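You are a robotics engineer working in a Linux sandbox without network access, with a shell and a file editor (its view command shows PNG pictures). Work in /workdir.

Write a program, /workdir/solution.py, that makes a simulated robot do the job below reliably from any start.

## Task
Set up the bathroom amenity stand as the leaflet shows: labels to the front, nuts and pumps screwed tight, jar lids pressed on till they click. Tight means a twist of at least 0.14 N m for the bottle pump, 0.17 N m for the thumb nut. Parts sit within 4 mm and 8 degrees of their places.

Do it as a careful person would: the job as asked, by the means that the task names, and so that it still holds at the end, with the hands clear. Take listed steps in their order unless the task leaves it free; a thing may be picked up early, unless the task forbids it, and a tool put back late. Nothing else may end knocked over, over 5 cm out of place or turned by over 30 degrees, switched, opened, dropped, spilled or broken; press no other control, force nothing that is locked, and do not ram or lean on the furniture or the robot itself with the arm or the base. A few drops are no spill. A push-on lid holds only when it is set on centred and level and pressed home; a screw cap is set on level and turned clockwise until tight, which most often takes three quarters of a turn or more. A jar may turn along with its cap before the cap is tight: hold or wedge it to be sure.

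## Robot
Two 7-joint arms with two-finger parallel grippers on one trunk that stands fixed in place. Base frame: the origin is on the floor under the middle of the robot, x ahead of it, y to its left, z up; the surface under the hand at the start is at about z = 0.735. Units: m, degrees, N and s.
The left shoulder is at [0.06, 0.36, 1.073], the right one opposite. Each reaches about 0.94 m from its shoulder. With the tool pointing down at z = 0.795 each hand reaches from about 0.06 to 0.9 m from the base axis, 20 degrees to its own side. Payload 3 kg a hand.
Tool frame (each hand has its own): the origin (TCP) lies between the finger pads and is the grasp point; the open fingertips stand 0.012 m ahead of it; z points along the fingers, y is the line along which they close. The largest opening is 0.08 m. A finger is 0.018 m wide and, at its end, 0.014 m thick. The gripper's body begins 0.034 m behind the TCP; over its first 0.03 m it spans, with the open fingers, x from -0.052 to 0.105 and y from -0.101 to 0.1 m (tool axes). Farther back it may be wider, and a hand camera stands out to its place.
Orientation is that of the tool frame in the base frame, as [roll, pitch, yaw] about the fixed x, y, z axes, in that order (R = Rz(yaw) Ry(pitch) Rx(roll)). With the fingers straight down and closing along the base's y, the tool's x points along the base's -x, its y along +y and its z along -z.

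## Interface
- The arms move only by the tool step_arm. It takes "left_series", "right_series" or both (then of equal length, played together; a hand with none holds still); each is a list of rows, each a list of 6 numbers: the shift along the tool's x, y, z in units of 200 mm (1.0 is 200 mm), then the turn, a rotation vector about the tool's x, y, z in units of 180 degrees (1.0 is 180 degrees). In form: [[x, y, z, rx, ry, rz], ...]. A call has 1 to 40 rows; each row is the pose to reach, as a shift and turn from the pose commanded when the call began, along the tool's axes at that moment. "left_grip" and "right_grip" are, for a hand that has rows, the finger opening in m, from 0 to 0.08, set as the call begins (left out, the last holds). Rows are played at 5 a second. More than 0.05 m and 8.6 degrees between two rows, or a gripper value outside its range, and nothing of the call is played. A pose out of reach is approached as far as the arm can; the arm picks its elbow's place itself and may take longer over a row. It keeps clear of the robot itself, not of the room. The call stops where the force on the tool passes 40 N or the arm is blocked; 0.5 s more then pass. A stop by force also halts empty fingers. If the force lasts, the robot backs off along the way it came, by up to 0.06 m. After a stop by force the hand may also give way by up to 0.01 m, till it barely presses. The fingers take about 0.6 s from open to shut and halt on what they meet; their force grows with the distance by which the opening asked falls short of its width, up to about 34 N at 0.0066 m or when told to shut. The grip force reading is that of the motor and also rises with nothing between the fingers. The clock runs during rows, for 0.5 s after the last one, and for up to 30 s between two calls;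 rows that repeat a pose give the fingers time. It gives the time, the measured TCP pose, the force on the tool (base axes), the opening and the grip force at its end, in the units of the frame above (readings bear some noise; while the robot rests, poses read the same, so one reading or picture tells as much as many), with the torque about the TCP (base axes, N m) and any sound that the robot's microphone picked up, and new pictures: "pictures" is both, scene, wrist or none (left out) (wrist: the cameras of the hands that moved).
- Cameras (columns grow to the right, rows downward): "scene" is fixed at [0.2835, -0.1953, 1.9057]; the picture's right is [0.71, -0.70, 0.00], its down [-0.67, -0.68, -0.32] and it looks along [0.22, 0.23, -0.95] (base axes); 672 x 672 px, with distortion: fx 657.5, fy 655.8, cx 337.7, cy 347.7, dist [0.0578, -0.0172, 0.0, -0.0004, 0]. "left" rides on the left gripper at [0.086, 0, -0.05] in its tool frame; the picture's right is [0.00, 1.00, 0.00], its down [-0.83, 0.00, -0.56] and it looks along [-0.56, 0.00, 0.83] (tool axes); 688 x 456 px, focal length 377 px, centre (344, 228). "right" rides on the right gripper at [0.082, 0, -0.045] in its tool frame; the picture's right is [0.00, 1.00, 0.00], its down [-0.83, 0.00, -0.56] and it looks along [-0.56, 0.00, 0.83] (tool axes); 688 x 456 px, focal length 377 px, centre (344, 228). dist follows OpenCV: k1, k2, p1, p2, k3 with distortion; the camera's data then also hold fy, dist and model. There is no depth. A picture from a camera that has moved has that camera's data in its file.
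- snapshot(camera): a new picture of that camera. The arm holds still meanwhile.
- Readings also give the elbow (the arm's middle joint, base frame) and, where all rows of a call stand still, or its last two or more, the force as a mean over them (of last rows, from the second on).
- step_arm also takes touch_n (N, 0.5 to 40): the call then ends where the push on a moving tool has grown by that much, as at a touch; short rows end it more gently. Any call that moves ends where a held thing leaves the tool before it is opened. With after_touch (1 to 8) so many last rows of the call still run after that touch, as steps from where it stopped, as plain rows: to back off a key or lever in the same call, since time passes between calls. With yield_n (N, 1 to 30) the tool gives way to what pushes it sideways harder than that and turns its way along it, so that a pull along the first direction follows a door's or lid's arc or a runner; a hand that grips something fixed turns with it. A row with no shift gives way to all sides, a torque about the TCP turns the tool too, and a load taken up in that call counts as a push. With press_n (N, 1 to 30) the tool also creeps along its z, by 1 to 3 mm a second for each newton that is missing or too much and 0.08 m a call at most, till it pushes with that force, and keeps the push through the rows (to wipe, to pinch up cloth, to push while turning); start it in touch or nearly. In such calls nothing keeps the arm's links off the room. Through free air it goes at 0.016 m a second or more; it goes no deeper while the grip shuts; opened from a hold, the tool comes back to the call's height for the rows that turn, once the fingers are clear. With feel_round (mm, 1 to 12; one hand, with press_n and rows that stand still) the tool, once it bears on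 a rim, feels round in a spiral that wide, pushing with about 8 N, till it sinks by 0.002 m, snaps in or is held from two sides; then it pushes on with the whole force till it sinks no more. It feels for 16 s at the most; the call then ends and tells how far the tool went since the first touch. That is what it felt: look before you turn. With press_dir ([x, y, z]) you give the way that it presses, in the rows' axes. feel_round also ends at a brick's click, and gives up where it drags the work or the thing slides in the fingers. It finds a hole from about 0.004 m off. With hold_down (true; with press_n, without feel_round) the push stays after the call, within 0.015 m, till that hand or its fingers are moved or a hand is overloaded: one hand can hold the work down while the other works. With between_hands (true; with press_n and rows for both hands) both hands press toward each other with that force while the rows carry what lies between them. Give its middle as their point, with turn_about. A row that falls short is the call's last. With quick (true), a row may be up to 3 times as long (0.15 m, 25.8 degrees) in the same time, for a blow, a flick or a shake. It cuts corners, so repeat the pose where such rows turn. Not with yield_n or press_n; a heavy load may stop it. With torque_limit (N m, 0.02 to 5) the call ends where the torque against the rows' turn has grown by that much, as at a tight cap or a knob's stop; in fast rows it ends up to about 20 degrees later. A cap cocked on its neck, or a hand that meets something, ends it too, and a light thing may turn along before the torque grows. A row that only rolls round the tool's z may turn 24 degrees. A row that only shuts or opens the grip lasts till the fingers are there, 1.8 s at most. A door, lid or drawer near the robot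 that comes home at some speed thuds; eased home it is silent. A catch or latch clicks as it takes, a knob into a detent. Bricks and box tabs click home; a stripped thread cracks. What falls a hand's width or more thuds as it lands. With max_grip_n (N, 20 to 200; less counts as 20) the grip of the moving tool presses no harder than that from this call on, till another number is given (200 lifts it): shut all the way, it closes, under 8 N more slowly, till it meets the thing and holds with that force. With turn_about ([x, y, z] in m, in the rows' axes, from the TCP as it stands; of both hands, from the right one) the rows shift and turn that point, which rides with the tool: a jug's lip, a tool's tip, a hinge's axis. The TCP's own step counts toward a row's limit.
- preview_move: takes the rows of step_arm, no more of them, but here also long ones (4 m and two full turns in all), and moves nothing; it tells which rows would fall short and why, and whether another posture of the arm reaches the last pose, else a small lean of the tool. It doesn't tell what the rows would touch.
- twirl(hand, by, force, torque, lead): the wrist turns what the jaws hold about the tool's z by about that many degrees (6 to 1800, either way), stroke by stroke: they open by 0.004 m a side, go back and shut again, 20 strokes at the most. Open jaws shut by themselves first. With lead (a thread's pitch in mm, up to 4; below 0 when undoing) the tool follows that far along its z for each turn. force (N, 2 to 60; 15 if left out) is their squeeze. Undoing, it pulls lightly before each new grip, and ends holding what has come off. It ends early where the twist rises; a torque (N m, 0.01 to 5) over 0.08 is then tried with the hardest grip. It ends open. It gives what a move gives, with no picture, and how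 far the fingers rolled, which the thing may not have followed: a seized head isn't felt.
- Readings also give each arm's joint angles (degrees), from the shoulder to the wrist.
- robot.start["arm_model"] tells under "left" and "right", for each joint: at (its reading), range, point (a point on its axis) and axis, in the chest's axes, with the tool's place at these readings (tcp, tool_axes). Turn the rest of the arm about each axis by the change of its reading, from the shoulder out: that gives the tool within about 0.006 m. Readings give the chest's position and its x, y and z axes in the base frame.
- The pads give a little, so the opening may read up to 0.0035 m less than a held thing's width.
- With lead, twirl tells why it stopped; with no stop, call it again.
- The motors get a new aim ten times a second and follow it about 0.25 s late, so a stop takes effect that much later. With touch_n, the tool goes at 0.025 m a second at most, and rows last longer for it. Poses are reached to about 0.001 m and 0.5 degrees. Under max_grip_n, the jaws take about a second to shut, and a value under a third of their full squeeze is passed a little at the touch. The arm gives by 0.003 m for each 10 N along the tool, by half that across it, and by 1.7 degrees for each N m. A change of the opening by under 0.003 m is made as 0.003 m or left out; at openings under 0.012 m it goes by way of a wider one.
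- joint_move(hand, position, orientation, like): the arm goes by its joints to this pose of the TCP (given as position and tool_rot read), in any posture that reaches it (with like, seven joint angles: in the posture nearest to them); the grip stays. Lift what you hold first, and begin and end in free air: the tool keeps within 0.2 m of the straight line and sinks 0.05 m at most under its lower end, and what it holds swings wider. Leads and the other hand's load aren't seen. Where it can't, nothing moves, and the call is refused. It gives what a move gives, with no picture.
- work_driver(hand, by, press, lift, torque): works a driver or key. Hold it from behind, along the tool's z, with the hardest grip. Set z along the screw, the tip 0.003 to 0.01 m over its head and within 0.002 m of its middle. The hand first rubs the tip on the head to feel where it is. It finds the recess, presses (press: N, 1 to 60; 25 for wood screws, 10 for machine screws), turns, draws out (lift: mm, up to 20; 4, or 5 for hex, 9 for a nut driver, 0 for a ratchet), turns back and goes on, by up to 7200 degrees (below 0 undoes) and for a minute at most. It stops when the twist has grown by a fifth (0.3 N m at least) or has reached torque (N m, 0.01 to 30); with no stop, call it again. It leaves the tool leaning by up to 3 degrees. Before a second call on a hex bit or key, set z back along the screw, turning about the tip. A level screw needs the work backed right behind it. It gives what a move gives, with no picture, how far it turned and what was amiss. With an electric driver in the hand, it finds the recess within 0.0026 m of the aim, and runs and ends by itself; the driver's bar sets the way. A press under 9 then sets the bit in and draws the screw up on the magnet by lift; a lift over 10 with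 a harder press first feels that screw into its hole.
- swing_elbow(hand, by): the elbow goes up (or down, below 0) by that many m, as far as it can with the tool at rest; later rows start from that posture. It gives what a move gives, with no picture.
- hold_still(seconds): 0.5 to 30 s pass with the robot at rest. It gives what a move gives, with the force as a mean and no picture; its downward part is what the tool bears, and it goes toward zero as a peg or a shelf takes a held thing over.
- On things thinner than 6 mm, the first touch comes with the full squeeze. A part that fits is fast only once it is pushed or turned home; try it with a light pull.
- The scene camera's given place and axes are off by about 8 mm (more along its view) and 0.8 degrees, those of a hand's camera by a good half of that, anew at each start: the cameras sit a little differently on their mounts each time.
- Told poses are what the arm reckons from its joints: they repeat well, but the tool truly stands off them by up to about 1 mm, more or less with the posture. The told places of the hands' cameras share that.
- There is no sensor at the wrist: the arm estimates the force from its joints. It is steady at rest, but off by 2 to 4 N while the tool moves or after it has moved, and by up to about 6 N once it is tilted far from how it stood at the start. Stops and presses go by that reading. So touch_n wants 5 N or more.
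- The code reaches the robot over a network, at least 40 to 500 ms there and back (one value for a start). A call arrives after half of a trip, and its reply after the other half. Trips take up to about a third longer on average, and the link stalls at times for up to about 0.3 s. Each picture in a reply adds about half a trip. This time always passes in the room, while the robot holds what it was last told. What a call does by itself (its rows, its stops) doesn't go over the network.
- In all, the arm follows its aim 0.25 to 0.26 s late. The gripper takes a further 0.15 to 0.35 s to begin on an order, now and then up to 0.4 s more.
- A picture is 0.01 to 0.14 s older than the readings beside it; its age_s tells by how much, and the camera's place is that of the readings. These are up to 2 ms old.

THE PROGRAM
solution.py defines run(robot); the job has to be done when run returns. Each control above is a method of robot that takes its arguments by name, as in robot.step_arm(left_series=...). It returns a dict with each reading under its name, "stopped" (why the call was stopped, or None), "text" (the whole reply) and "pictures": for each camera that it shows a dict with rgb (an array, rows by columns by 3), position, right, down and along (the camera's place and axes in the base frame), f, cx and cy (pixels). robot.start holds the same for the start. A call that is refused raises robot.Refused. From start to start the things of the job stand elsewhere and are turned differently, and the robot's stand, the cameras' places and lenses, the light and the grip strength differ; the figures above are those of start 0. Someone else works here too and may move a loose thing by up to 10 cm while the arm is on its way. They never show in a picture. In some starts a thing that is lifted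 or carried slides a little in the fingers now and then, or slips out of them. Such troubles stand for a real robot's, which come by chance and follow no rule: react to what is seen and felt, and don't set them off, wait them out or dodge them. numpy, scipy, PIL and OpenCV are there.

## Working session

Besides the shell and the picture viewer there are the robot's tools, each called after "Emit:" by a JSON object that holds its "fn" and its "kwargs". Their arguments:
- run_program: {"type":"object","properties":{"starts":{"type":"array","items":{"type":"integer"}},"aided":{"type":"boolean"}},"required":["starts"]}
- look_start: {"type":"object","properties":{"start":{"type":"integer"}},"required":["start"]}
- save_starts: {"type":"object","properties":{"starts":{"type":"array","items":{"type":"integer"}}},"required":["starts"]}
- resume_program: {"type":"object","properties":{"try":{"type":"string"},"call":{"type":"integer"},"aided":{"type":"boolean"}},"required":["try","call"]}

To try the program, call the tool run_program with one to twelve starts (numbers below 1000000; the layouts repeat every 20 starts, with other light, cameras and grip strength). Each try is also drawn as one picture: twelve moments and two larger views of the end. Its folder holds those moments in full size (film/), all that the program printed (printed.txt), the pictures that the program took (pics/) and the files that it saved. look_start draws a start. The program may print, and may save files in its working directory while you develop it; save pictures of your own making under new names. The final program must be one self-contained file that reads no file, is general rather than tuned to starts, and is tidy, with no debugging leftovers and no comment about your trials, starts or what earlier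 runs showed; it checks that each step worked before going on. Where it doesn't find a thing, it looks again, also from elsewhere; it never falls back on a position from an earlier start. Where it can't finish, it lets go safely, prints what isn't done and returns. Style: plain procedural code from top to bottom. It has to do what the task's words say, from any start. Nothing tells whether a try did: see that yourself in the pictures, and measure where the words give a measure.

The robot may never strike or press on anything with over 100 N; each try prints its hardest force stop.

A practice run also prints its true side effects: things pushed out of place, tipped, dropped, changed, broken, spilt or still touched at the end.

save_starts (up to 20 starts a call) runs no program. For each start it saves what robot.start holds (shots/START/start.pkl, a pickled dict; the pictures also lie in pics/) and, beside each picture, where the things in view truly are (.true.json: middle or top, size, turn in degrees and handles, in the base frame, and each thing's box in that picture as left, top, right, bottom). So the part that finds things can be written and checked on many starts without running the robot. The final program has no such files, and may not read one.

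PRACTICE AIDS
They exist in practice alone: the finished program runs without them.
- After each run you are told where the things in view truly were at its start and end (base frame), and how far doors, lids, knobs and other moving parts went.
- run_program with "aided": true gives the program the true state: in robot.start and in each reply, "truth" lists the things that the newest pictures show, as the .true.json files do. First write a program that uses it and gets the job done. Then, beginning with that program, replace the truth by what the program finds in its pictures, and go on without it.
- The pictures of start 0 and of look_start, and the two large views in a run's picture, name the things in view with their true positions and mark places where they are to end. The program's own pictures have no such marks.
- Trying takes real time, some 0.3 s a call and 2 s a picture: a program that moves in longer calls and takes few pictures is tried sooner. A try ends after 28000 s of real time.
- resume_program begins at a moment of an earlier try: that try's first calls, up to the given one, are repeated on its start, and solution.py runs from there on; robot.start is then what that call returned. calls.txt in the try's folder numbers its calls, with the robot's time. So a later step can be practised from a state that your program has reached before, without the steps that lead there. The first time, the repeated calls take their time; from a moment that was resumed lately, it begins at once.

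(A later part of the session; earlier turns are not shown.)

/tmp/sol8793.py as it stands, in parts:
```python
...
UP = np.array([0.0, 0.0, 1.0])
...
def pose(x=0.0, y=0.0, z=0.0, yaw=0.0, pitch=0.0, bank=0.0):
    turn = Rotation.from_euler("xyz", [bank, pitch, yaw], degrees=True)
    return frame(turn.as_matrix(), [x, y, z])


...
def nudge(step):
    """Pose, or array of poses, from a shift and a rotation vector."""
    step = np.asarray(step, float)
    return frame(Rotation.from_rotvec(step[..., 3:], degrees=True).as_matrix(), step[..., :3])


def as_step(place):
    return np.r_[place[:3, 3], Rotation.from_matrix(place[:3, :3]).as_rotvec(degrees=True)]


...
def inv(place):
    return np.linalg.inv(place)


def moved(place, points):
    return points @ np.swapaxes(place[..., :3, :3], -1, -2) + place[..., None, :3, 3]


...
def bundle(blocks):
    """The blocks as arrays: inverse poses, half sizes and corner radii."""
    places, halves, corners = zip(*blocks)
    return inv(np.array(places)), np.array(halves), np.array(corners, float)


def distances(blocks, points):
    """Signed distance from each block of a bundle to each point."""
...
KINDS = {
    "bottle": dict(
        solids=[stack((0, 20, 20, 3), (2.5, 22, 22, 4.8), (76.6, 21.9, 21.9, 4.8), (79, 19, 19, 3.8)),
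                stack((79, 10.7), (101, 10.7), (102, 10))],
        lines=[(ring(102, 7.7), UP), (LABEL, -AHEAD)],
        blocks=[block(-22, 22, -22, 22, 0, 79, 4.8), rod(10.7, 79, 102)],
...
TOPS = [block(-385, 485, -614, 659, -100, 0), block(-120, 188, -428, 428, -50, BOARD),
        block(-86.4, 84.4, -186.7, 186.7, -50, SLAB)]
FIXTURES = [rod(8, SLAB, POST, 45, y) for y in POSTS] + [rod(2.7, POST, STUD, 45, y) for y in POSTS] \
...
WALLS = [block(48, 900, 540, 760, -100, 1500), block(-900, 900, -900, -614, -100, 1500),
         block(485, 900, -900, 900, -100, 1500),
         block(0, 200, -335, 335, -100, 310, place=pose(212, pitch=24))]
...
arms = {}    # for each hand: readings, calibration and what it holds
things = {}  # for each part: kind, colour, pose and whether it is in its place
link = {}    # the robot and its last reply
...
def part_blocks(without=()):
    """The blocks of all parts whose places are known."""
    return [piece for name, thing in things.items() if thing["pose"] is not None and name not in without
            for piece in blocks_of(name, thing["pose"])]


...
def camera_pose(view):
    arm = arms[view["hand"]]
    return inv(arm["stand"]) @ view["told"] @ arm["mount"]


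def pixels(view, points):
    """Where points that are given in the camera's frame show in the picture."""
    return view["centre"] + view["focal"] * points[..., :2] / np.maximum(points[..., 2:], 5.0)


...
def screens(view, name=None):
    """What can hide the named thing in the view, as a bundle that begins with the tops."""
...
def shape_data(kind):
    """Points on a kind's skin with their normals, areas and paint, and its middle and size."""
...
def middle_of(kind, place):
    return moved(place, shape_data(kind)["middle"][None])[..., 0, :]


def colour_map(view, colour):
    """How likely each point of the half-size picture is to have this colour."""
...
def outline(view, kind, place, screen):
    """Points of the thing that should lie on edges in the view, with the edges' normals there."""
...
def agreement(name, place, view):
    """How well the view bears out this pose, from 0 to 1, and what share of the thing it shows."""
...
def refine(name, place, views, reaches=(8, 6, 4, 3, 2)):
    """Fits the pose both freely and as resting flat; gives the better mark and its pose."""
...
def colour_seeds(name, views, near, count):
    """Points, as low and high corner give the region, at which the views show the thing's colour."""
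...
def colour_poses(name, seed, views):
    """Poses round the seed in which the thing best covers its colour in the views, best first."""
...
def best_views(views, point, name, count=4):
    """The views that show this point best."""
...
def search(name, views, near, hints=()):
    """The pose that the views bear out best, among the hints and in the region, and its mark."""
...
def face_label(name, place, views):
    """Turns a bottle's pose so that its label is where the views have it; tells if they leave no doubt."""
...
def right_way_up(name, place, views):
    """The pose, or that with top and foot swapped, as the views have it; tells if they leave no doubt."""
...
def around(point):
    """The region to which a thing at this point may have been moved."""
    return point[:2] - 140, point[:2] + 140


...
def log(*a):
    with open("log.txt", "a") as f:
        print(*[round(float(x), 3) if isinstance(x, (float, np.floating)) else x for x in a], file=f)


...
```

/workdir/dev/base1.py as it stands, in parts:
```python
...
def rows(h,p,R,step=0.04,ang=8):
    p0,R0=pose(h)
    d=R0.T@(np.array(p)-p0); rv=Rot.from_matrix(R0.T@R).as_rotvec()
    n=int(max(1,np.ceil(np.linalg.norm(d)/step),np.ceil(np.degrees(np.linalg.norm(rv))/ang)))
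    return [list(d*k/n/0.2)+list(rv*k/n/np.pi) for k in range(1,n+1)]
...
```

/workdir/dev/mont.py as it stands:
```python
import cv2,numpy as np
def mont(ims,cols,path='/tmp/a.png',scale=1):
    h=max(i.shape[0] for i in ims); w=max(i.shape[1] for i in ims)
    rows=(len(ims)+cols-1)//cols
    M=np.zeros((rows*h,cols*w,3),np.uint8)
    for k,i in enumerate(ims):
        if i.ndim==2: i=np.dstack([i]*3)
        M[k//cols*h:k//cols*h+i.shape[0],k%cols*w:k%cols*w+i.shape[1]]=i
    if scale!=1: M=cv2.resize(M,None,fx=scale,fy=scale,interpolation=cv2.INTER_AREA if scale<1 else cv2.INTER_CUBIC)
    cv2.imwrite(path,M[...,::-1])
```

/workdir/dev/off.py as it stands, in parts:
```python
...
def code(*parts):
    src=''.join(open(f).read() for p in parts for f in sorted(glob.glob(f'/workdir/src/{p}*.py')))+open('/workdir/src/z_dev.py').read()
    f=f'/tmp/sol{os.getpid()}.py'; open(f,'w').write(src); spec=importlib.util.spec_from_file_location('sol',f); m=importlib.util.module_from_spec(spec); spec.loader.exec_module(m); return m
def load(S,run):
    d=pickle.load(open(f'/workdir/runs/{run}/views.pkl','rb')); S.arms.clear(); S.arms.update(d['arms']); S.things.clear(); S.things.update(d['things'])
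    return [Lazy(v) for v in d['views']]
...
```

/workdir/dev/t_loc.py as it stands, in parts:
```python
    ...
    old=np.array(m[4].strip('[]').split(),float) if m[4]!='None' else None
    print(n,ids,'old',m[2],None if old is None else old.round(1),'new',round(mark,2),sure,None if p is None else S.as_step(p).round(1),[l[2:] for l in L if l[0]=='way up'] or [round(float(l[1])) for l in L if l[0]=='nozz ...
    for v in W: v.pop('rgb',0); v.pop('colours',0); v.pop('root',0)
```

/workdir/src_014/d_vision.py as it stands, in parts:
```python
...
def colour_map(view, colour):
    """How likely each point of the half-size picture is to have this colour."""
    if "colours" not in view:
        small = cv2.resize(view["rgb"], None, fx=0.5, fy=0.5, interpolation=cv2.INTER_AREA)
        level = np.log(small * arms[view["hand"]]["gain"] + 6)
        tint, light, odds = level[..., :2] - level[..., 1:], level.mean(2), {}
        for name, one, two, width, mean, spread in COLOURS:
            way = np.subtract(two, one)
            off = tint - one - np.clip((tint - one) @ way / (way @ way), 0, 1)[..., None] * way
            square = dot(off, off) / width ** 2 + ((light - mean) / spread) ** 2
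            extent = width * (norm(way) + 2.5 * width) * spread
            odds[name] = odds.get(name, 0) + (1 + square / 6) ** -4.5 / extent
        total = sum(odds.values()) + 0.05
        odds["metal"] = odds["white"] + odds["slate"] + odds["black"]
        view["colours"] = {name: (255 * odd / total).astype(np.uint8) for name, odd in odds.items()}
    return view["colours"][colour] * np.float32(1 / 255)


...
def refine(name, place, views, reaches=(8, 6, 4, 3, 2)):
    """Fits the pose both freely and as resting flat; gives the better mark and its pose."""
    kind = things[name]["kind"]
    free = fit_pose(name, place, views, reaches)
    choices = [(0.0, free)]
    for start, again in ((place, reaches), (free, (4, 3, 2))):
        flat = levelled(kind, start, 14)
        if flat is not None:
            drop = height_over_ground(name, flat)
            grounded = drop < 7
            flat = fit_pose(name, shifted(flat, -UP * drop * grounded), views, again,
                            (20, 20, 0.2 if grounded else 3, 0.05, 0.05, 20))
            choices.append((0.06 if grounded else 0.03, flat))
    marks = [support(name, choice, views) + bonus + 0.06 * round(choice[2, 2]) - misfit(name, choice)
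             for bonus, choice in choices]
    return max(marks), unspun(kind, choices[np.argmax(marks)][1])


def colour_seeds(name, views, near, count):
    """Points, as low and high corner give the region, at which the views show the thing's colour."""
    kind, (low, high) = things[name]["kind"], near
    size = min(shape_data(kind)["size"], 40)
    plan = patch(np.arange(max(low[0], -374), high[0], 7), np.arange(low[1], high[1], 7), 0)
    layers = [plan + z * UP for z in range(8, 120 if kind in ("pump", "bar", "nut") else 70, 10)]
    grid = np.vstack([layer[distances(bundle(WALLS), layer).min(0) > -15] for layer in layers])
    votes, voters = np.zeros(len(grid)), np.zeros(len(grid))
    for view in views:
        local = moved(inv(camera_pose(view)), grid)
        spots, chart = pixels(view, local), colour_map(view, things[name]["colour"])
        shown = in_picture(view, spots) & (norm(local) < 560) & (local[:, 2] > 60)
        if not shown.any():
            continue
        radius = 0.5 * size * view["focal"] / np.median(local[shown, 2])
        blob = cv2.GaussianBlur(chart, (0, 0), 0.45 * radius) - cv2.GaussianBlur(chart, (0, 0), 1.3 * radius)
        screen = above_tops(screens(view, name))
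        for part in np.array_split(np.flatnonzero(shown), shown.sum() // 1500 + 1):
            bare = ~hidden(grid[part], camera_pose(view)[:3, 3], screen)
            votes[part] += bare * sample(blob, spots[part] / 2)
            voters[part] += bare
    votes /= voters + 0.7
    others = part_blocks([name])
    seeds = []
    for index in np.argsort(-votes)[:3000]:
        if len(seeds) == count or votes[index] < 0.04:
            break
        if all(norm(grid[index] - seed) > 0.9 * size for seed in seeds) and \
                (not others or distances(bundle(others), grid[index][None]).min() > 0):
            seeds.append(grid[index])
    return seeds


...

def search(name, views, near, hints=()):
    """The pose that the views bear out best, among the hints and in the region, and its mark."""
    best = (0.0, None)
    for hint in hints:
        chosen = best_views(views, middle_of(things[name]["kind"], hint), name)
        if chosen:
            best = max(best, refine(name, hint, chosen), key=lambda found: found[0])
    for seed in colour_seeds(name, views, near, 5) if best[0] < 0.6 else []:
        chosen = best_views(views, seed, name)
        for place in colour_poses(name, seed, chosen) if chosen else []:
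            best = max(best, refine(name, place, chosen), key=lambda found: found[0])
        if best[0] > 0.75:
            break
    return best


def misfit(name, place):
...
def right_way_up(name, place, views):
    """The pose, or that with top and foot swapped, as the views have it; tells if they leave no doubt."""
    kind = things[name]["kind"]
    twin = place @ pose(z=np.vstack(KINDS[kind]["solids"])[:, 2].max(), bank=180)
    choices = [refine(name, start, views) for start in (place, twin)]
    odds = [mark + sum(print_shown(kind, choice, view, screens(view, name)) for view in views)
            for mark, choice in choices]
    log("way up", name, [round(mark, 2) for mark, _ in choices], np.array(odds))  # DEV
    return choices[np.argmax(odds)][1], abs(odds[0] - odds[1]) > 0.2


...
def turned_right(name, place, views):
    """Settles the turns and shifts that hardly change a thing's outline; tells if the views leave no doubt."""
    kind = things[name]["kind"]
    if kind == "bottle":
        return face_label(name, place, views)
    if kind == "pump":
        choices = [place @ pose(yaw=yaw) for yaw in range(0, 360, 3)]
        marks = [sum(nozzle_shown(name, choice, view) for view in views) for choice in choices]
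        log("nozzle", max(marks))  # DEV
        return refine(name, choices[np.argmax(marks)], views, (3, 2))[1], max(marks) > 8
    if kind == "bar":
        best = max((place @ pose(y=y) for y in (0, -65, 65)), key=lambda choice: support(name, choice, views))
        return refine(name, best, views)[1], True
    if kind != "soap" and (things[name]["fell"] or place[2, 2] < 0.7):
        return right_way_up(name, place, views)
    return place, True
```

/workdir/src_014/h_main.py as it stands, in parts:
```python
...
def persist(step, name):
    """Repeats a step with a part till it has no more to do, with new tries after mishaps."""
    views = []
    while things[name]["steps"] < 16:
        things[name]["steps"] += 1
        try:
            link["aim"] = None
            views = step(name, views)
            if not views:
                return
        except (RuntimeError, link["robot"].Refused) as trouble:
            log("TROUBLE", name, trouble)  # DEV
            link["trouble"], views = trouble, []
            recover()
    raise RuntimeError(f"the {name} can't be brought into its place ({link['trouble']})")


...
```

View /tmp/a.png

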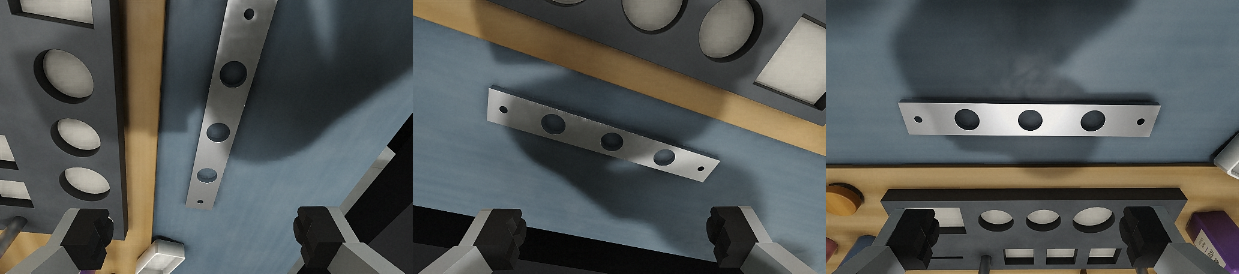

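```bash
cd /workdir/dev; cat > /tmp/n.py <<'EOF'
import sys; sys.path.insert(0,'/workdir/dev')
from off import *
S=code(*'abcdef'); S.log=lambda *a:None
V=load(S,'014_start159'); W=[V[i] for i in (26,27,28)]; n='locking bar'
S.things.clear(); S.things.update({k:dict(t) for k,t in W[-1]['things'].items()}); t=S.things[n]; print(S.as_step(t['pose']))
for seed in S.colour_seeds(n,W,S.around(S.middle_of('bar',t['pose'])),12):
    ch=S.best_views(W,seed,n); r=[S.refine(n,p,ch) for p in S.colour_poses(n,seed,ch)]; b=max(r,key=lambda x:x[0]); print(seed,round(b[0],2),S.as_step(b[1]))
print(S.refine(n,S.pose(-188,-2,0),W))
cv2.imwrite('/tmp/a.png',np.hstack([255*S.colour_map(v,'metal') for v in W]))
EOF
OMP_NUM_THREADS=1 python /tmp/n.py
```

```text
[-170.23   -4.78    9.5     0.17   -0.34   -0.12]
[-310.25  -53.79   78.  ] -0.22 [-353.64   -4.72   50.29   35.9   -16.91  171.92]
[-310.25   16.21   88.  ] -0.19 [-354.3    38.78   49.67    2.92   21.77   -2.88]
[-58.25  51.21  98.  ] 0.26 [-23.91   4.91  61.48 -16.95 -26.02 151.5 ]
[-247.25  -18.79  108.  ] -0.11 [-313.08   35.05   84.79    1.2    13.35   -1.34]
[-65.25  58.21  48.  ] 0.32 [ -54.5   -18.35   17.32   14.79   -0.43 -177.29]
[ -51.25 -116.79   38.  ] 0.34 [-53.68 -41.34  17.01  17.36  -6.44 171.86]
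[-170.25  -95.79   98.  ] 0.12 [-101.02  -65.28   68.06  -44.97  -14.78   98.91]
[-247.25   16.21  118.  ] -0.29 [-189.74    1.76  129.55    0.     -0.     12.04]
[-303.25   51.21   98.  ] -0.31 [-252.13   45.68  100.68   18.27  -20.9     7.15]
[-191.25  -95.79    8.  ] 0.74 [-185.94  -69.37   -0.03   -0.      0.     -1.01]
[-191.25  -46.79    8.  ] 1.04 [-184.77   -4.3    -0.03    0.      0.    178.99]
[-296.25  -18.79   88.  ] -0.17 [-321.24   48.38   59.19   38.15  -23.63  157.63]
(np.float64(1.0329682561511309), array([[   1.  ,    0.02,    0.  , -184.77],
       [  -0.02,    1.  ,    0.  ,   -4.3 ],
       [  -0.  ,   -0.  ,    1.  ,   -0.03],
       [   0.  ,    0.  ,    0.  ,    1.  ]]))[ WARN:0@12.635] global loadsave.cpp:1063 imwrite_ Unsupported depth image for selected encoder is fallbacked to CV_8U.
```

View /tmp/a.png

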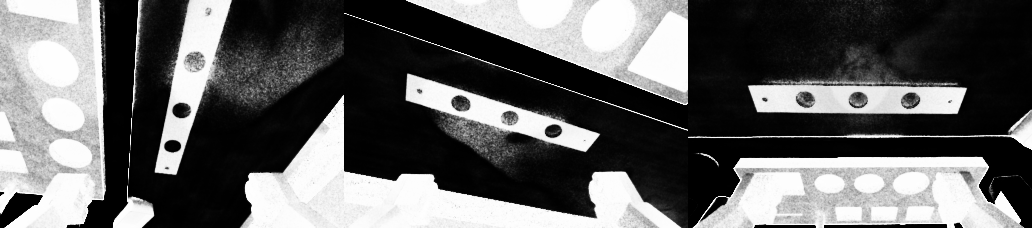

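```bash
cd /workdir/runs; show(){ n=$(grep -n "$2" $1/log.txt | head -1 | cut -d: -f1); sed -n "$((n-$3)),$((n+$4))p" $1/log.txt | grep -v "^  e" | sed 's/  */ /g; s/ q \[.*model/ m/' | cut -c1-210; echo; }; show 014_start157 "TROUBLE blue jar's lid" 8 12; show 014_start150 "TROUBLE shampoo" 8 1; show 014_start145 "lid the fingers didn" 9 10
```

```text
located blue jar's lid 0.948 True 2 [ -62.41 -231.43 8.85 0. 0. 9.86] views [135, 136]
offset blue jar's lid 244.05 -53.953 0.004
plan blue jar's lid right final 1.514 grip [ 0. 0. 19. 0. 0. 75.] askew [ 0. 0. -0.] 44.5 62.5 62.5 to [ -45. 12. 62.8 -0. -0. -120. ]
 c600 r t1658.8 n9 w62.5 [ -62.9 -230.9 166.1] [ 0. 0. -1.] W 62.1 F [0.2, 0.3, 0.8] m 33 90 
 c601 r t1660.3 n4 wNone [ -62.5 -232.1 87.7] [-0. 0. -1.] W 62.1 F [0.6, 0.1, 1.8] m 21 90 
before grasp blue jar's lid 0.898 1.0 [ 0.16 -0.03 -0.01] [-0.14 0.29 0.09] view 137
 c602 r t1662.1 n4 wNone [ -62.9 -230.7 70.3] [-0. 0. -1.] W 62.1 F [1.3, -1.4, 2.0] m 19 90 
 c603 r t1665.7 n17 wNone {'touch_n': 9} [ -61.6 -230.9 38.3] [ 0.01 0. -1. ] W 62.1 F [3.5, 0.2, 3.0] m 14 90 stopped in row 14 (right hand): the force on the tool changed by as much as was asked; the commande
TROUBLE blue jar's lid the fingers met something
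 c604 r t1667.1 n3 wNone [ -61.6 -230.9 38.4] [ 0.01 0. -1. ] W 62.1 F [3.9, 0.2, 2.0] m 14 90 
 c605 r t1670.7 n14 wNone {'touch_n': 20} [ -62.4 -231.3 98.2] [ 0.01 0. -1. ] W 62.1 F [1.4, -0.1, 2.0] m 22 90 
 c606 r t1672.6 n5 w80 [ -71.1 -279.7 166.3] [-0. -0. -1.] W 80.1 F [2.3, 0.6, 2.7] m 33 91 
 c607 r t1673.8 n2 wNone [ -70.5 -279.1 166.2] [ 0. 0. -1.] W 80.1 F [2.7, 1.5, 2.7] m 33 91 
 c608 r t1677.6 n13 w80 [-109. -214.7 165.7] [ 0. -0.01 -1. ] W 80.1 F [2.1, -1.6, 0.1] m 31 -17 
 c609 r t1678.9 n2 wNone [-108.3 -214. 165.3] [-0. 0. -1.] W 80.1 F [2.8, 0.1, 1.5] m 31 -17 
located blue jar's lid 1.014 True 2 [ -5.53 -243.51 8.79 0. -0. 34.77] views [138, 139]
 c610 r t1681.5 n2 w80 [ -51.7 -227.4 165.7] [ 0. 0. -1.] W 80.1 F [1.4, 0.6, 0.8] m 33 -15 
 c611 r t1682.7 n2 wNone [ -52.6 -226.8 165.9] [ 0. 0. -1.] W 80.1 F [0.7, 0.9, 0.9] m 33 -16 
 c612 r t1686.3 n13 w80 [ -13.8 -292.1 165.6] [-0.01 0. -1. ] W 80.1 F [2.3, 0.9, 2.0] m 37 91 
 c613 r t1687.5 n2 wNone [ -14.4 -291.2 165.5] [ 0.01 -0. -1. ] W 80.1 F [3.9, 1.2, 1.6] m 36 91 
located blue jar's lid 1.051 True 2 [ -5.47 -243.46 8.81 -0. 0. 32.16] views [140, 141]

 c111 l t315.1 n2 wNone [-155.7 379.4 327.2] [ 0. -0. -1.] W 79.8 F [-1.5, 2.3, -2.3] m 60 0 
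 c112 r t318.6 n14 w39.4 [-180.8 -162.1 169.6] [-0.36 0.61 -0.71] W 39.6 F [0.9, 1.5, 1.0] m 60 -44 
 c113 r t320.0 n4 wNone [-180.4 -162.5 82. ] [-0.36 0.61 -0.71] W 39.6 F [1.3, 3.1, 1.2] m 52 -35 
before grasp shampoo bottle 0.792 1.0 [ 0. 0.07 -0.13] [ 0.31 -0.36 -0.18] view 38
 c114 r t321.5 n4 wNone [-180.1 -163.5 63.9] [-0.35 0.61 -0.71] W 39.6 F [1.6, 2.4, 2.0] m 50 -33 
 c115 r t323.7 n17 wNone {'touch_n': 9} [-180.3 -163.3 47.3] [-0.35 0.61 -0.71] W 39.6 F [0.4, 1.5, -0.9] m 49 -31 stopped in row 8 (right hand): the force on the tool changed by as much as was asked; the comma
TROUBLE shampoo bottle the fingers met something
 c116 r t324.9 n3 wNone [-180.1 -163.3 47.4] [-0.35 0.61 -0.71] W 39.6 F [0.6, 2.9, -0.8] m 49 -32 

offset pink jar's lid 277.688 -53.712 0.004
plan pink jar's lid right final 0.392 grip [ 0. 0. 19. 0. 0. -15.] askew [0. 0. 0.] 44.5 62.5 62.5 to [-45. -50. 62.8 0. 0. 60. ]
 c639 r t1682.3 n2 w62.5 [ -65.4 -327.2 165.6] [-0.01 0. -1. ] W 61.9 F [1.9, -0.2, -2.7] m 33 -22 
 c640 r t1683.9 n4 wNone [ -65.2 -327.3 88.1] [ 0. -0. -1.] W 61.9 F [1.0, -2.0, -1.8] m 21 -23 
before grasp pink jar's lid 0.886 1.0 [-0.03 -0.12 0.02] [0.29 0.02 0.06] view 142
 c641 r t1685.6 n4 wNone [ -65.2 -326. 70.3] [ 0. 0. -1.] W 61.9 F [1.7, -1.8, -4.0] m 18 -22 
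 c642 r t1689.8 n17 wNone {'touch_n': 9} [ -65.4 -327.4 28. ] [ 0. 0. -1.] W 61.9 F [2.0, 0.1, -0.8] m 12 -22 
 c643 r t1691.5 n1 w0 {'max_grip_n': 200} [ -65.5 -327.5 28. ] [-0. -0. -1.] W 0.0 F [1.7, -2.4, -1.7] m 13 -23 
 c644 r t1693.0 n1 w62.5 [ -65.5 -327.5 28. ] [-0. -0. -1.] W 61.9 F [1.7, -2.4, -1.7] m 13 -23 
TROUBLE pink jar's lid the fingers didn't find it
 c645 r t1694.4 n3 wNone [ -65.5 -327.5 28. ] [-0. -0. -1.] W 61.9 F [1.7, -2.5, -1.7] m 13 -23 
 c646 r t1697.9 n14 wNone {'touch_n': 20} [ -65.9 -328. 87.8] [-0. -0. -1.] W 61.9 F [0.4, -2.5, -2.7] m 21 -23 
 c647 r t1699.9 n6 w80 [-111.1 -309.7 165.6] [ 0. 0. -1.] W 80.2 F [2.4, -2.0, -0.9] m 31 -17 
 c648 r t1701.0 n2 wNone [-111.3 -310.5 166.3] [ 0. -0. -1.] W 80.2 F [2.1, -0.2, -2.5] m 31 -17 
 c649 r t1704.7 n13 w80 [ -74.7 -374.9 166.3] [-0.01 0. -1. ] W 80.2 F [2.9, -1.7, -0.4] m 33 91 
 c650 r t1707.2 n2 wNone [ -74.4 -375.4 166.3] [-0. -0. -1.] W 80.2 F [1.7, -2.6, -1.1] m 33 91 
located pink jar's lid 0.948 True 2 [ -55.69 -383.99 8.9 -0. -0. -179.43] views [143, 144]
 c651 r t1709.2 n2 w80 [ -64.1 -432.3 166. ] [ 0. 0.01 -1. ] W 80.2 F [1.2, -0.6, -0.2] m 34 98 
```

```bash
cd /workdir/runs; python - <<'EOF'
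import re,glob
for f in sorted(glob.glob('01[234]_*/log.txt')):
    L=open(f).read().split('\n'); t0=None
    for i,l in enumerate(L):
        m=re.match(r'  c\d+ \w t([\d.]+) ',l)
        if m and 'max_grip_n' in l: t0=float(m[1]); k=0
        elif m and t0: k+=1
        if m and 'held thing left' in l:
            nm=next((x for x in L[i:i+6] if x.startswith('lost')),'?'); print(f[:12],nm,'dt',round(float(m[1])-t0,1),'call',k,re.search(r'\[[-\d. ]+\]',l)[0])
EOF
```

```text
012_start120 lost shampoo bottle dt 11.8 call 3 [-256.2   17.4  172. ]
012_start120 lost right thumb nut dt 3.6 call 2 [-54.5 269.  158. ]
012_start120 lost soap dt 4.2 call 2 [ -61.1 -358.4   96.2]
012_start141 lost shower gel bottle dt 1.6 call 1 [ 46.7 315.7 134. ]
013_start136 lost blue jar dt 1.6 call 1 [  24.3 -260.3   83.2]
013_start138 lost soap dish dt 2.3 call 1 [ -35.5 -132.8   99.6]
013_start139 ? dt 1.5 call 1 [ 167.5 -329.3  107.7]
014_start145 lost shampoo bottle dt 2.2 call 1 [-279.9   91.6  136.3]
014_start145 lost pink jar's lid dt 5.5 call 2 [ -50.1 -213.1  116.9]
014_start146 lost sign dt 2.1 call 1 [  34.1 -404.9  113.4]
014_start146 lost soap dish dt 1.5 call 1 [-193.3   81.4   48.6]
014_start146 lost soap dt 5.3 call 2 [ -44.8 -277.1   95. ]
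014_start155 lost locking bar dt 10.6 call 3 [-280.1  217.9   74.6]
014_start155 lost left thumb nut dt 7.0 call 2 [ 43.3 164.5 159. ]
014_start159 lost locking bar dt 6.7 call 2 [-170.6  -24.9  173.6]
014_start159 lost right thumb nut dt 5.5 call 2 [-22.2 205.5 158.3]
014_start159 lost sign dt 1.9 call 1 [  33.4 -405.   112.7]
014_start159 lost soap dt 2.5 call 1 [ -59.3 -409.1   83.5]
```

```bash
cd /workdir/dev; cat > /tmp/n.py <<'EOF'
import sys; sys.path.insert(0,'/workdir/dev')
from off import *
import re
S=code(*'abcdef'); S.log=lambda *a:None; tiles=[]
for run in ('014_start145','014_start147','014_start150','014_start153','014_start155','014_start157'):
    V=load(S,run); txt=open(f'/workdir/runs/{run}/log.txt').read()
    i=int(re.findall(r'located locking bar .* views \[.* (\d+)\]',txt)[-1]); v=V[i]
    tiles.append(cv2.resize(np.clip(v['raw']*S.arms[v['hand']]['gain'],0,255).astype(np.uint8)[...,::-1],None,fx=.6,fy=.6))
cv2.imwrite('/tmp/a.png',np.vstack([np.hstack(tiles[:3]),np.hstack(tiles[3:])]))
EOF
OMP_NUM_THREADS=1 python /tmp/n.py
```

```text
(no output)
```

View /tmp/a.png

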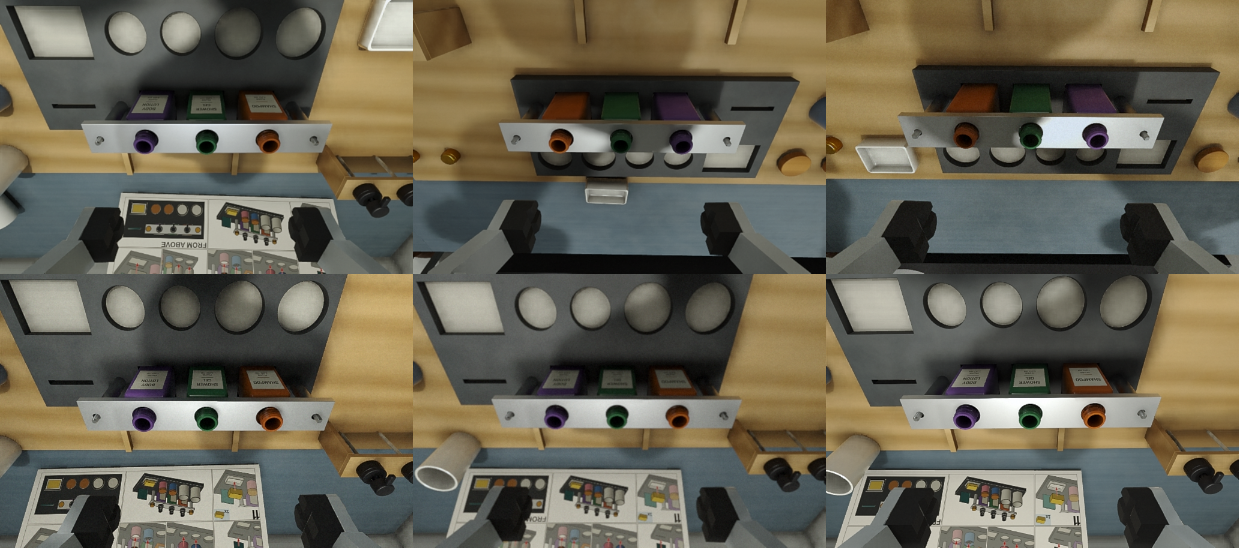

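```bash
cd /workdir/dev; cat > /tmp/e6.py <<'EOF'
import sys; sys.path.insert(0,'/workdir/dev'); from ed import *
sub('d','''        odds["metal"] = odds["white"] + odds["slate"] + odds["black"]
''','''        odds["metal"] = (odds["white"] + odds["slate"] + odds["black"]) * np.clip(light - 3.7, 0.5, 1)
''')
sub('d','''    layers = [plan + z * UP for z in range(8, 120 if kind in ("pump", "bar", "nut") else 70, 10)]
    grid = np.vstack([layer[distances(bundle(WALLS), layer).min(0) > -15] for layer in layers])
''','''    plan, grid = plan[distances(bundle(WALLS), plan + 30 * UP).min(0) > -15], []
    for z in range(8, 140, 10):
        rise = np.min([distances(bundle([piece]), plan + z * UP)[0] for piece in TOPS + FIXTURES + others], 0)
        grid.append(plan[(rise > -8) & (rise < shape_data(kind)["middle"][2] + 15)] + z * UP)
    grid = np.vstack(grid)
''')
sub('d','''    kind, (low, high) = things[name]["kind"], near
    size = min(shape_data(kind)["size"], 40)
''','''    kind, (low, high), others = things[name]["kind"], near, part_blocks([name])
    size = min(shape_data(kind)["size"], 40)
''')
sub('d','''    others = part_blocks([name])
    seeds = []
''','''    seeds = []
''')
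fn('d','search','''
def search(name, views, near, hints=()):
    """The pose that the views bear out best, among the hints and in the region, and its mark."""
    best, fell = (0.0, None), things[name]["fell"]
    for hint in hints:
        chosen = best_views(views, middle_of(things[name]["kind"], hint), name)
        if chosen:
            best = max(best, refine(name, hint, chosen), key=lambda found: found[0])
    for seed in colour_seeds(name, views, near, 8 if fell else 5) if best[0] < (0.9 if fell else 0.6) else []:
        chosen = best_views(views, seed, name)
        for place in colour_poses(name, seed, chosen) if chosen else []:
            best = max(best, refine(name, place, chosen), key=lambda found: found[0])
        if best[0] > (0.8 if fell else 0.75):
            break
    return best
''')
sub('d','''pose(z=np.vstack(KINDS[kind]["solids"])[:, 2].max(), bank=180)''','''pose(z=KINDS[kind]["solids"][0][:, 2].max(), bank=180)''')
sub('d','''abs(odds[0] - odds[1]) > 0.2''','''abs(odds[0] - odds[1]) > (0.1 if kind == "bottle" else 0.2)''')
sub('d','''    kind = things[name]["kind"]
    if kind == "bottle":
        return face_label(name, place, views)
    if kind == "pump":''','''    kind = things[name]["kind"]
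    if kind == "pump":''')
sub('d','''    if kind != "soap" and (things[name]["fell"] or place[2, 2] < 0.7):
        return right_way_up(name, place, views)
    return place, True
''','''    place, sure = face_label(name, place, views) if kind == "bottle" else (place, True)
    if kind != "soap" and (things[name]["fell"] or place[2, 2] < 0.7):
        place, plain = right_way_up(name, place, views)
        sure = sure and plain
    return place, sure
''')
sub('h','''            link["trouble"], views = trouble, []
''','''            link["trouble"], things[name]["fell"], views = trouble, True, []
''')
EOF
python /tmp/e6.py; sed -i "s/l\[0\]=='way up'\] or/l[0]=='way up'] or/" t_loc.py; export OMP_NUM_THREADS=1; (python t_loc.py 014_start148 "lotion bottle" | head -6; python t_loc.py 014_start159 "locking bar" fell| head -3) > /tmp/o1.txt 2>&1 & (for r in 145 146 147 150 153 157; do python t_loc.py 014_start$r "bottle" | grep "\[\["; done) > /tmp/o2.txt 2>&1; wait; cat /tmp/o1.txt /tmp/o2.txt | sed 's/  */ /g; s/np.float64//g' | cut -c1-250; cat t_hard.py
```

```text
body lotion bottle [42, 43, 44, 45, 46] old 0.825 [131.6 509.4 22. 69.3 -69.3 69.3] new 0.83 False [131. 431.3 22. -69.3 -69.3 -69.3] [([(0.84), (0.85)], array([0.84, 0.85]))] 0.7s
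body lotion bottle [49, 50, 51, 52, 53] old 0.778 [-184.6 -64. 22. -47.9 -80.5 -47.9] new 0.78 True [-222.2 5.8 21.9 89.8 -53.3 89.8] [([(0.78), (0.99)], array([0.78, 0.99]))] 0.8s
body lotion bottle [55, 56, 57] old 0.853 [-184.5 -64. 22.1 -47.9 -80.5 -47.9] new 0.85 True [-222. 5.9 22.1 89.7 -53.3 89.7] [([(0.85), (0.98)], array([0.85, 0.98]))] 0.5s
body lotion bottle [59, 60] old 0.757 [-184.9 -63.9 22.3 -48. -80.4 -48. ] new 0.76 True [-222.1 6.1 22.2 89.6 -53.5 89.6] [([(0.76), (0.89)], array([0.76, 0.89]))] 0.4s
body lotion bottle [62, 63, 64] old 0.854 [-184.6 -64.1 22.2 -47.9 -80.4 -47.9] new 0.85 False [-222.1 5.9 22.1 89.7 -53.4 89.7] [([(0.86), (0.95)], array([0.86, 0.95]))] 0.5s
body lotion bottle [66, 67, 68] old 0.856 [-184.4 -63.9 22.1 -47.8 -80.5 -47.9] new 0.86 False [-221.9 5.9 22. 89.7 -53.4 89.7] [([(0.86), (0.95)], array([0.86, 0.95]))] 0.5s
Traceback (most recent call last):
 File "/workdir/dev/t_loc.py", line 16, in <module>
 print(n,ids,'old',m[2],None if old is None else old.round(1),'new',round(mark,2),sure,None if p is None else S.as_step(p).round(1),[l[2:] for l in L if l[0]=='way up'] or [round(float(l[1])) for l in L if l[0]=='nozzle'] or '',f'{time.time()-t0:.1f}
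 ~~~~~^^^^^^^^^^^^^^^^^^^^^^^^^^^^^^^^^^^^^^^^^^^^^^^^^^^^^^^^^^^^^^^^^^^^^^^^^^^^^^^^^^^^^^^^^^^^^^^^^^^^^^^^^^^^^^^^^^^^^^^^^^^^^^^^^^^^^^^^^^^^^^^^^^^^^^^^^^^^^^^^^^^^^^^^^^^^^^^^^^^^^^^^^^^^^^^^^^^^^^^^^^^^^^^^^^^^^^^^^^^^^^^^^^^^^^^^^^^^^^^^^^^^
BrokenPipeError: [Errno 32] Broken pipe
Exception ignored on flushing sys.stdout:
BrokenPipeError: [Errno 32] Broken pipe
locking bar [23, 24] old 1.081 [154. -0.4 20.6 -0. -0. -0. ] new 1.08 True [154.4 -1. 20.6 -0. -0. -0.1] 0.3s
locking bar [26, 27, 28] old 0.335 None new 1.03 True [-184.8 -4.3 -0. 0. 0. 179. ] 3.7s
"""plans for the parts that are not upright, step by step"""
from t_niche import *
def prep(s):
    world(s); G={p[0]:p for p in S.PARTS}
    for n,t in S.things.items(): t.update(goal=S.pose(*G[n][3]),fell=False,colour=G[n][2])
def room(m,n,place):
    t=place@m['taken']; own=S.blocks_of(n,place); g=S.gaps(m['hand'],t,S.hand_points(m['wide']),S.obstacles(m['hand'],[n],own))
    return f"room {g[3:-len(own)].min():.1f}/{g[:3].min():.1f}/{g[-len(own):].min():.1f} span {S.posture(m['hand'],t)['span']:.0f} lean {S.angle(t[:3,2],-S.UP):.0f}>{S.angle((m['target']@m['grip'])[:3,2],-S.UP):.0f}"
def steps(n,park=False,tag=''):
    t=S.things[n]
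    for k in range(5):
        t0=time.time(); L=[]; S.log=lambda *a:L.append(a)
        try: m=S.plan_move(n,park)
        except RuntimeError as e: print(tag,n,'FAIL',e,f'{time.time()-t0:.0f}s',flush=True); return
        a=L[-1]
        if not m['final'] or m['cost']>3 or k: print(tag,n,m['hand'][0],a[3],f"{m['cost']:.1f} askew",a[8].round(),'tilt',S.angle(m['target'][:3,2],S.UP).round(),room(m,n,t['pose']),f'{time.time()-t0:.0f}s',flush=True)
        p=m['target']
        if not m['final'] and not m['depth']>12:
            q=S.levelled(t['kind'],p,30); p=p if q is None else q; p=S.shifted(p,-S.lowest(t['kind'],p)*S.UP)
        t['pose']=p; t['moves']+=1
        if m['final'] or park: return
if __name__=='__main__':
  for s in map(int,sys.argv[1:]):
    prep(s); steps('locking bar',True,s)
    for n,t in S.things.items():
        if t['kind'] in('bottle','mug','dish','soap'): steps(n,False,s)
        t['pose']=t['goal']
```

```bash
cd /workdir/dev; export OMP_NUM_THREADS=1; cat > /tmp/n.py <<'EOF'
import sys; sys.path.insert(0,'/workdir/dev')
from off import *
S=code(*'abcdef'); S.log=lambda *a:None; n='body lotion bottle'
V=load(S,'014_start148'); W=[V[i] for i in (42,43,44,45,46)]
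S.things.clear(); S.things.update({k:dict(t) for k,t in W[-1]['things'].items()})
a=S.refine(n,S.nudge([131.6,509.4,22,69.3,-69.3,69.3]),W)[1]; b=S.refine(n,a@S.pose(z=79,bank=180),W)[1]; rows=[]
for p in (a,b):
    tiles=[]
    for v in W:
        print(np.round(S.agreement(n,p,v),2),end=' ')
        c=S.pixels(v,S.moved(S.inv(S.camera_pose(v)),np.array([[131,470,22.]])))[0].astype(int); r=100
        im=cv2.copyMakeBorder(v['raw'],r,r,r,r,0)[c[1]:c[1]+2*r,c[0]:c[0]+2*r]; im=cv2.resize((255*(im/255)**.6).astype(np.uint8)[...,::-1],None,fx=1.3,fy=1.3)
        pts=S.outline(v,'bottle',p,S.screens(v,n))[0]
        for q in S.pixels(v,S.moved(S.inv(S.camera_pose(v))@p,pts)): cv2.circle(im,tuple(((q-c+r+.5)*1.3).astype(int).tolist()),1,(0,255,0),-1)
        tiles.append(im)
    rows.append(np.hstack(tiles)); print()
cv2.imwrite('/tmp/a.png',np.vstack(rows))
EOF
python /tmp/n.py;  (for r in 014_start145 014_start146 014_start147 014_start150 014_start153 014_start157 013_start122; do python t_loc.py $r "bottle" | grep "array"; done) | sed 's/  */ /g; s/np.float64//g; s/\[(\[.*array//' | cut -c1-190
```

```text
[0.61 0.88] [0.82 0.85] [0.93 0.51] [0.8  0.91] [0.83 0.73] 
[0.64 1.  ] [0.72 1.  ] [0.88 0.62] [0.89 1.  ] [0.84 0.89] 
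shampoo bottle [29, 30] old 0.839 [ 23.4 459.7 22. -69.3 69.3 69.3] new 0.84 True [ 25. 459.4 22. -69.1 69.4 69.1] ([0.84, 0.58]))] 0.4s
shampoo bottle [33, 34] old 0.81 [-204.6 -115.5 22. -69.4 69.2 69.4] new 0.81 True [-204.9 -115. 22. -69.3 69.3 69.3] ([0.81, 0.61]))] 0.4s
shower gel bottle [36, 37] old 0.904 [ 69.5 430.1 21.8 -69.5 69.1 69.5] new 0.91 True [ 70.6 429.5 21.8 -69.4 69.2 69.4] ([0.9 , 0.64]))] 0.4s
shower gel bottle [40, 41] old 0.895 [-227.8 18.6 21.7 46.6 81. -46.6] new 0.9 True [-228. 18.8 21.7 46.7 80.9 -46.7] ([0.9 , 0.53]))] 0.5s
shampoo bottle [29, 30] old 0.816 [ 49.6 443.8 22.1 -89.5 -11.3 11.3] new 0.82 True [ 46.5 445.1 22.1 -89.5 -11.3 11.3] ([0.89, 0.73]))] 0.4s
shampoo bottle [33, 34] old 0.878 [-302.2 -16.2 22.2 -87.8 23.5 -23.5] new 0.88 True [-303.7 -15.8 22.2 -87.8 23.4 -23.4] ([0.88, 0.73]))] 0.4s
shampoo bottle [29, 30, 31] old 0.914 [ 9. 445.7 22.2 -102.8 -39.5 -102.8] new 0.92 True [ 10.3 445.7 22.2 -102.9 -39.4 -102.8] ([0.92, 0.8 ]))] 0.5s
shampoo bottle [34, 35, 36, 37] old 0.97 [-228. -80.3 21.8 90.7 -52.4 90.7] new 0.97 True [-227.3 -80. 21.8 90.7 -52.4 90.7] ([0.97, 0.75]))] 0.7s
shampoo bottle [39, 40, 41] old 0.903 [-228. -80.5 21.9 90.4 -52.6 90.4] new 0.91 True [-227.3 -80.2 21.9 90.4 -52.7 90.4] ([0.91, 0.77]))] 0.5s
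shampoo bottle [29, 30] old 0.855 [ 13.5 445.3 21.9 -89.5 -10.8 10.8] new 0.85 True [ 12.7 446.3 21.9 -89.5 -10.9 10.9] ([0.85, 0.66]))] 0.4s
shampoo bottle [33, 34, 35, 36] old 0.951 [-258.8 -87.4 21.4 -87.8 -23.1 23.1] new 0.95 True [-259.1 -86.7 21.4 -87.8 -23.1 23.1] ([0.95, 0.77]))] 0.7s
shampoo bottle [29, 30, 31, 32, 33] old 0.944 [ 45.3 446.3 22. 15.9 -119.2 -119.1] new 0.94 False [ 44.4 445.8 22. 16. -119.1 -119.1] ([0.93, 0.74]))] 0.8s
shampoo bottle [36, 37, 38, 39, 40] old 0.812 [-243.9 90.7 21.7 110.5 -29.4 110.5] new 0.81 False [-244.7 90.5 21.7 110.4 -29.6 110.4] ([0.86, 0.72]))] 0.8s
body lotion bottle [41, 42] old 0.929 [168.2 431.2 22. -90. 0.2 -0.2] new 0.92 False [166.6 430.2 22. -90. 0.2 -0.2] ([0.92, 0.83]))] 0.3s
body lotion bottle [45, 46, 47, 48] old 0.963 [-186.7 234. 22.3 -29.1 -110.8 110.8] new 0.61 True [-188.7 233.5 22.3 -29.2 -110.7 110.7] ([0.96, 0.75]))] 0.7s
```

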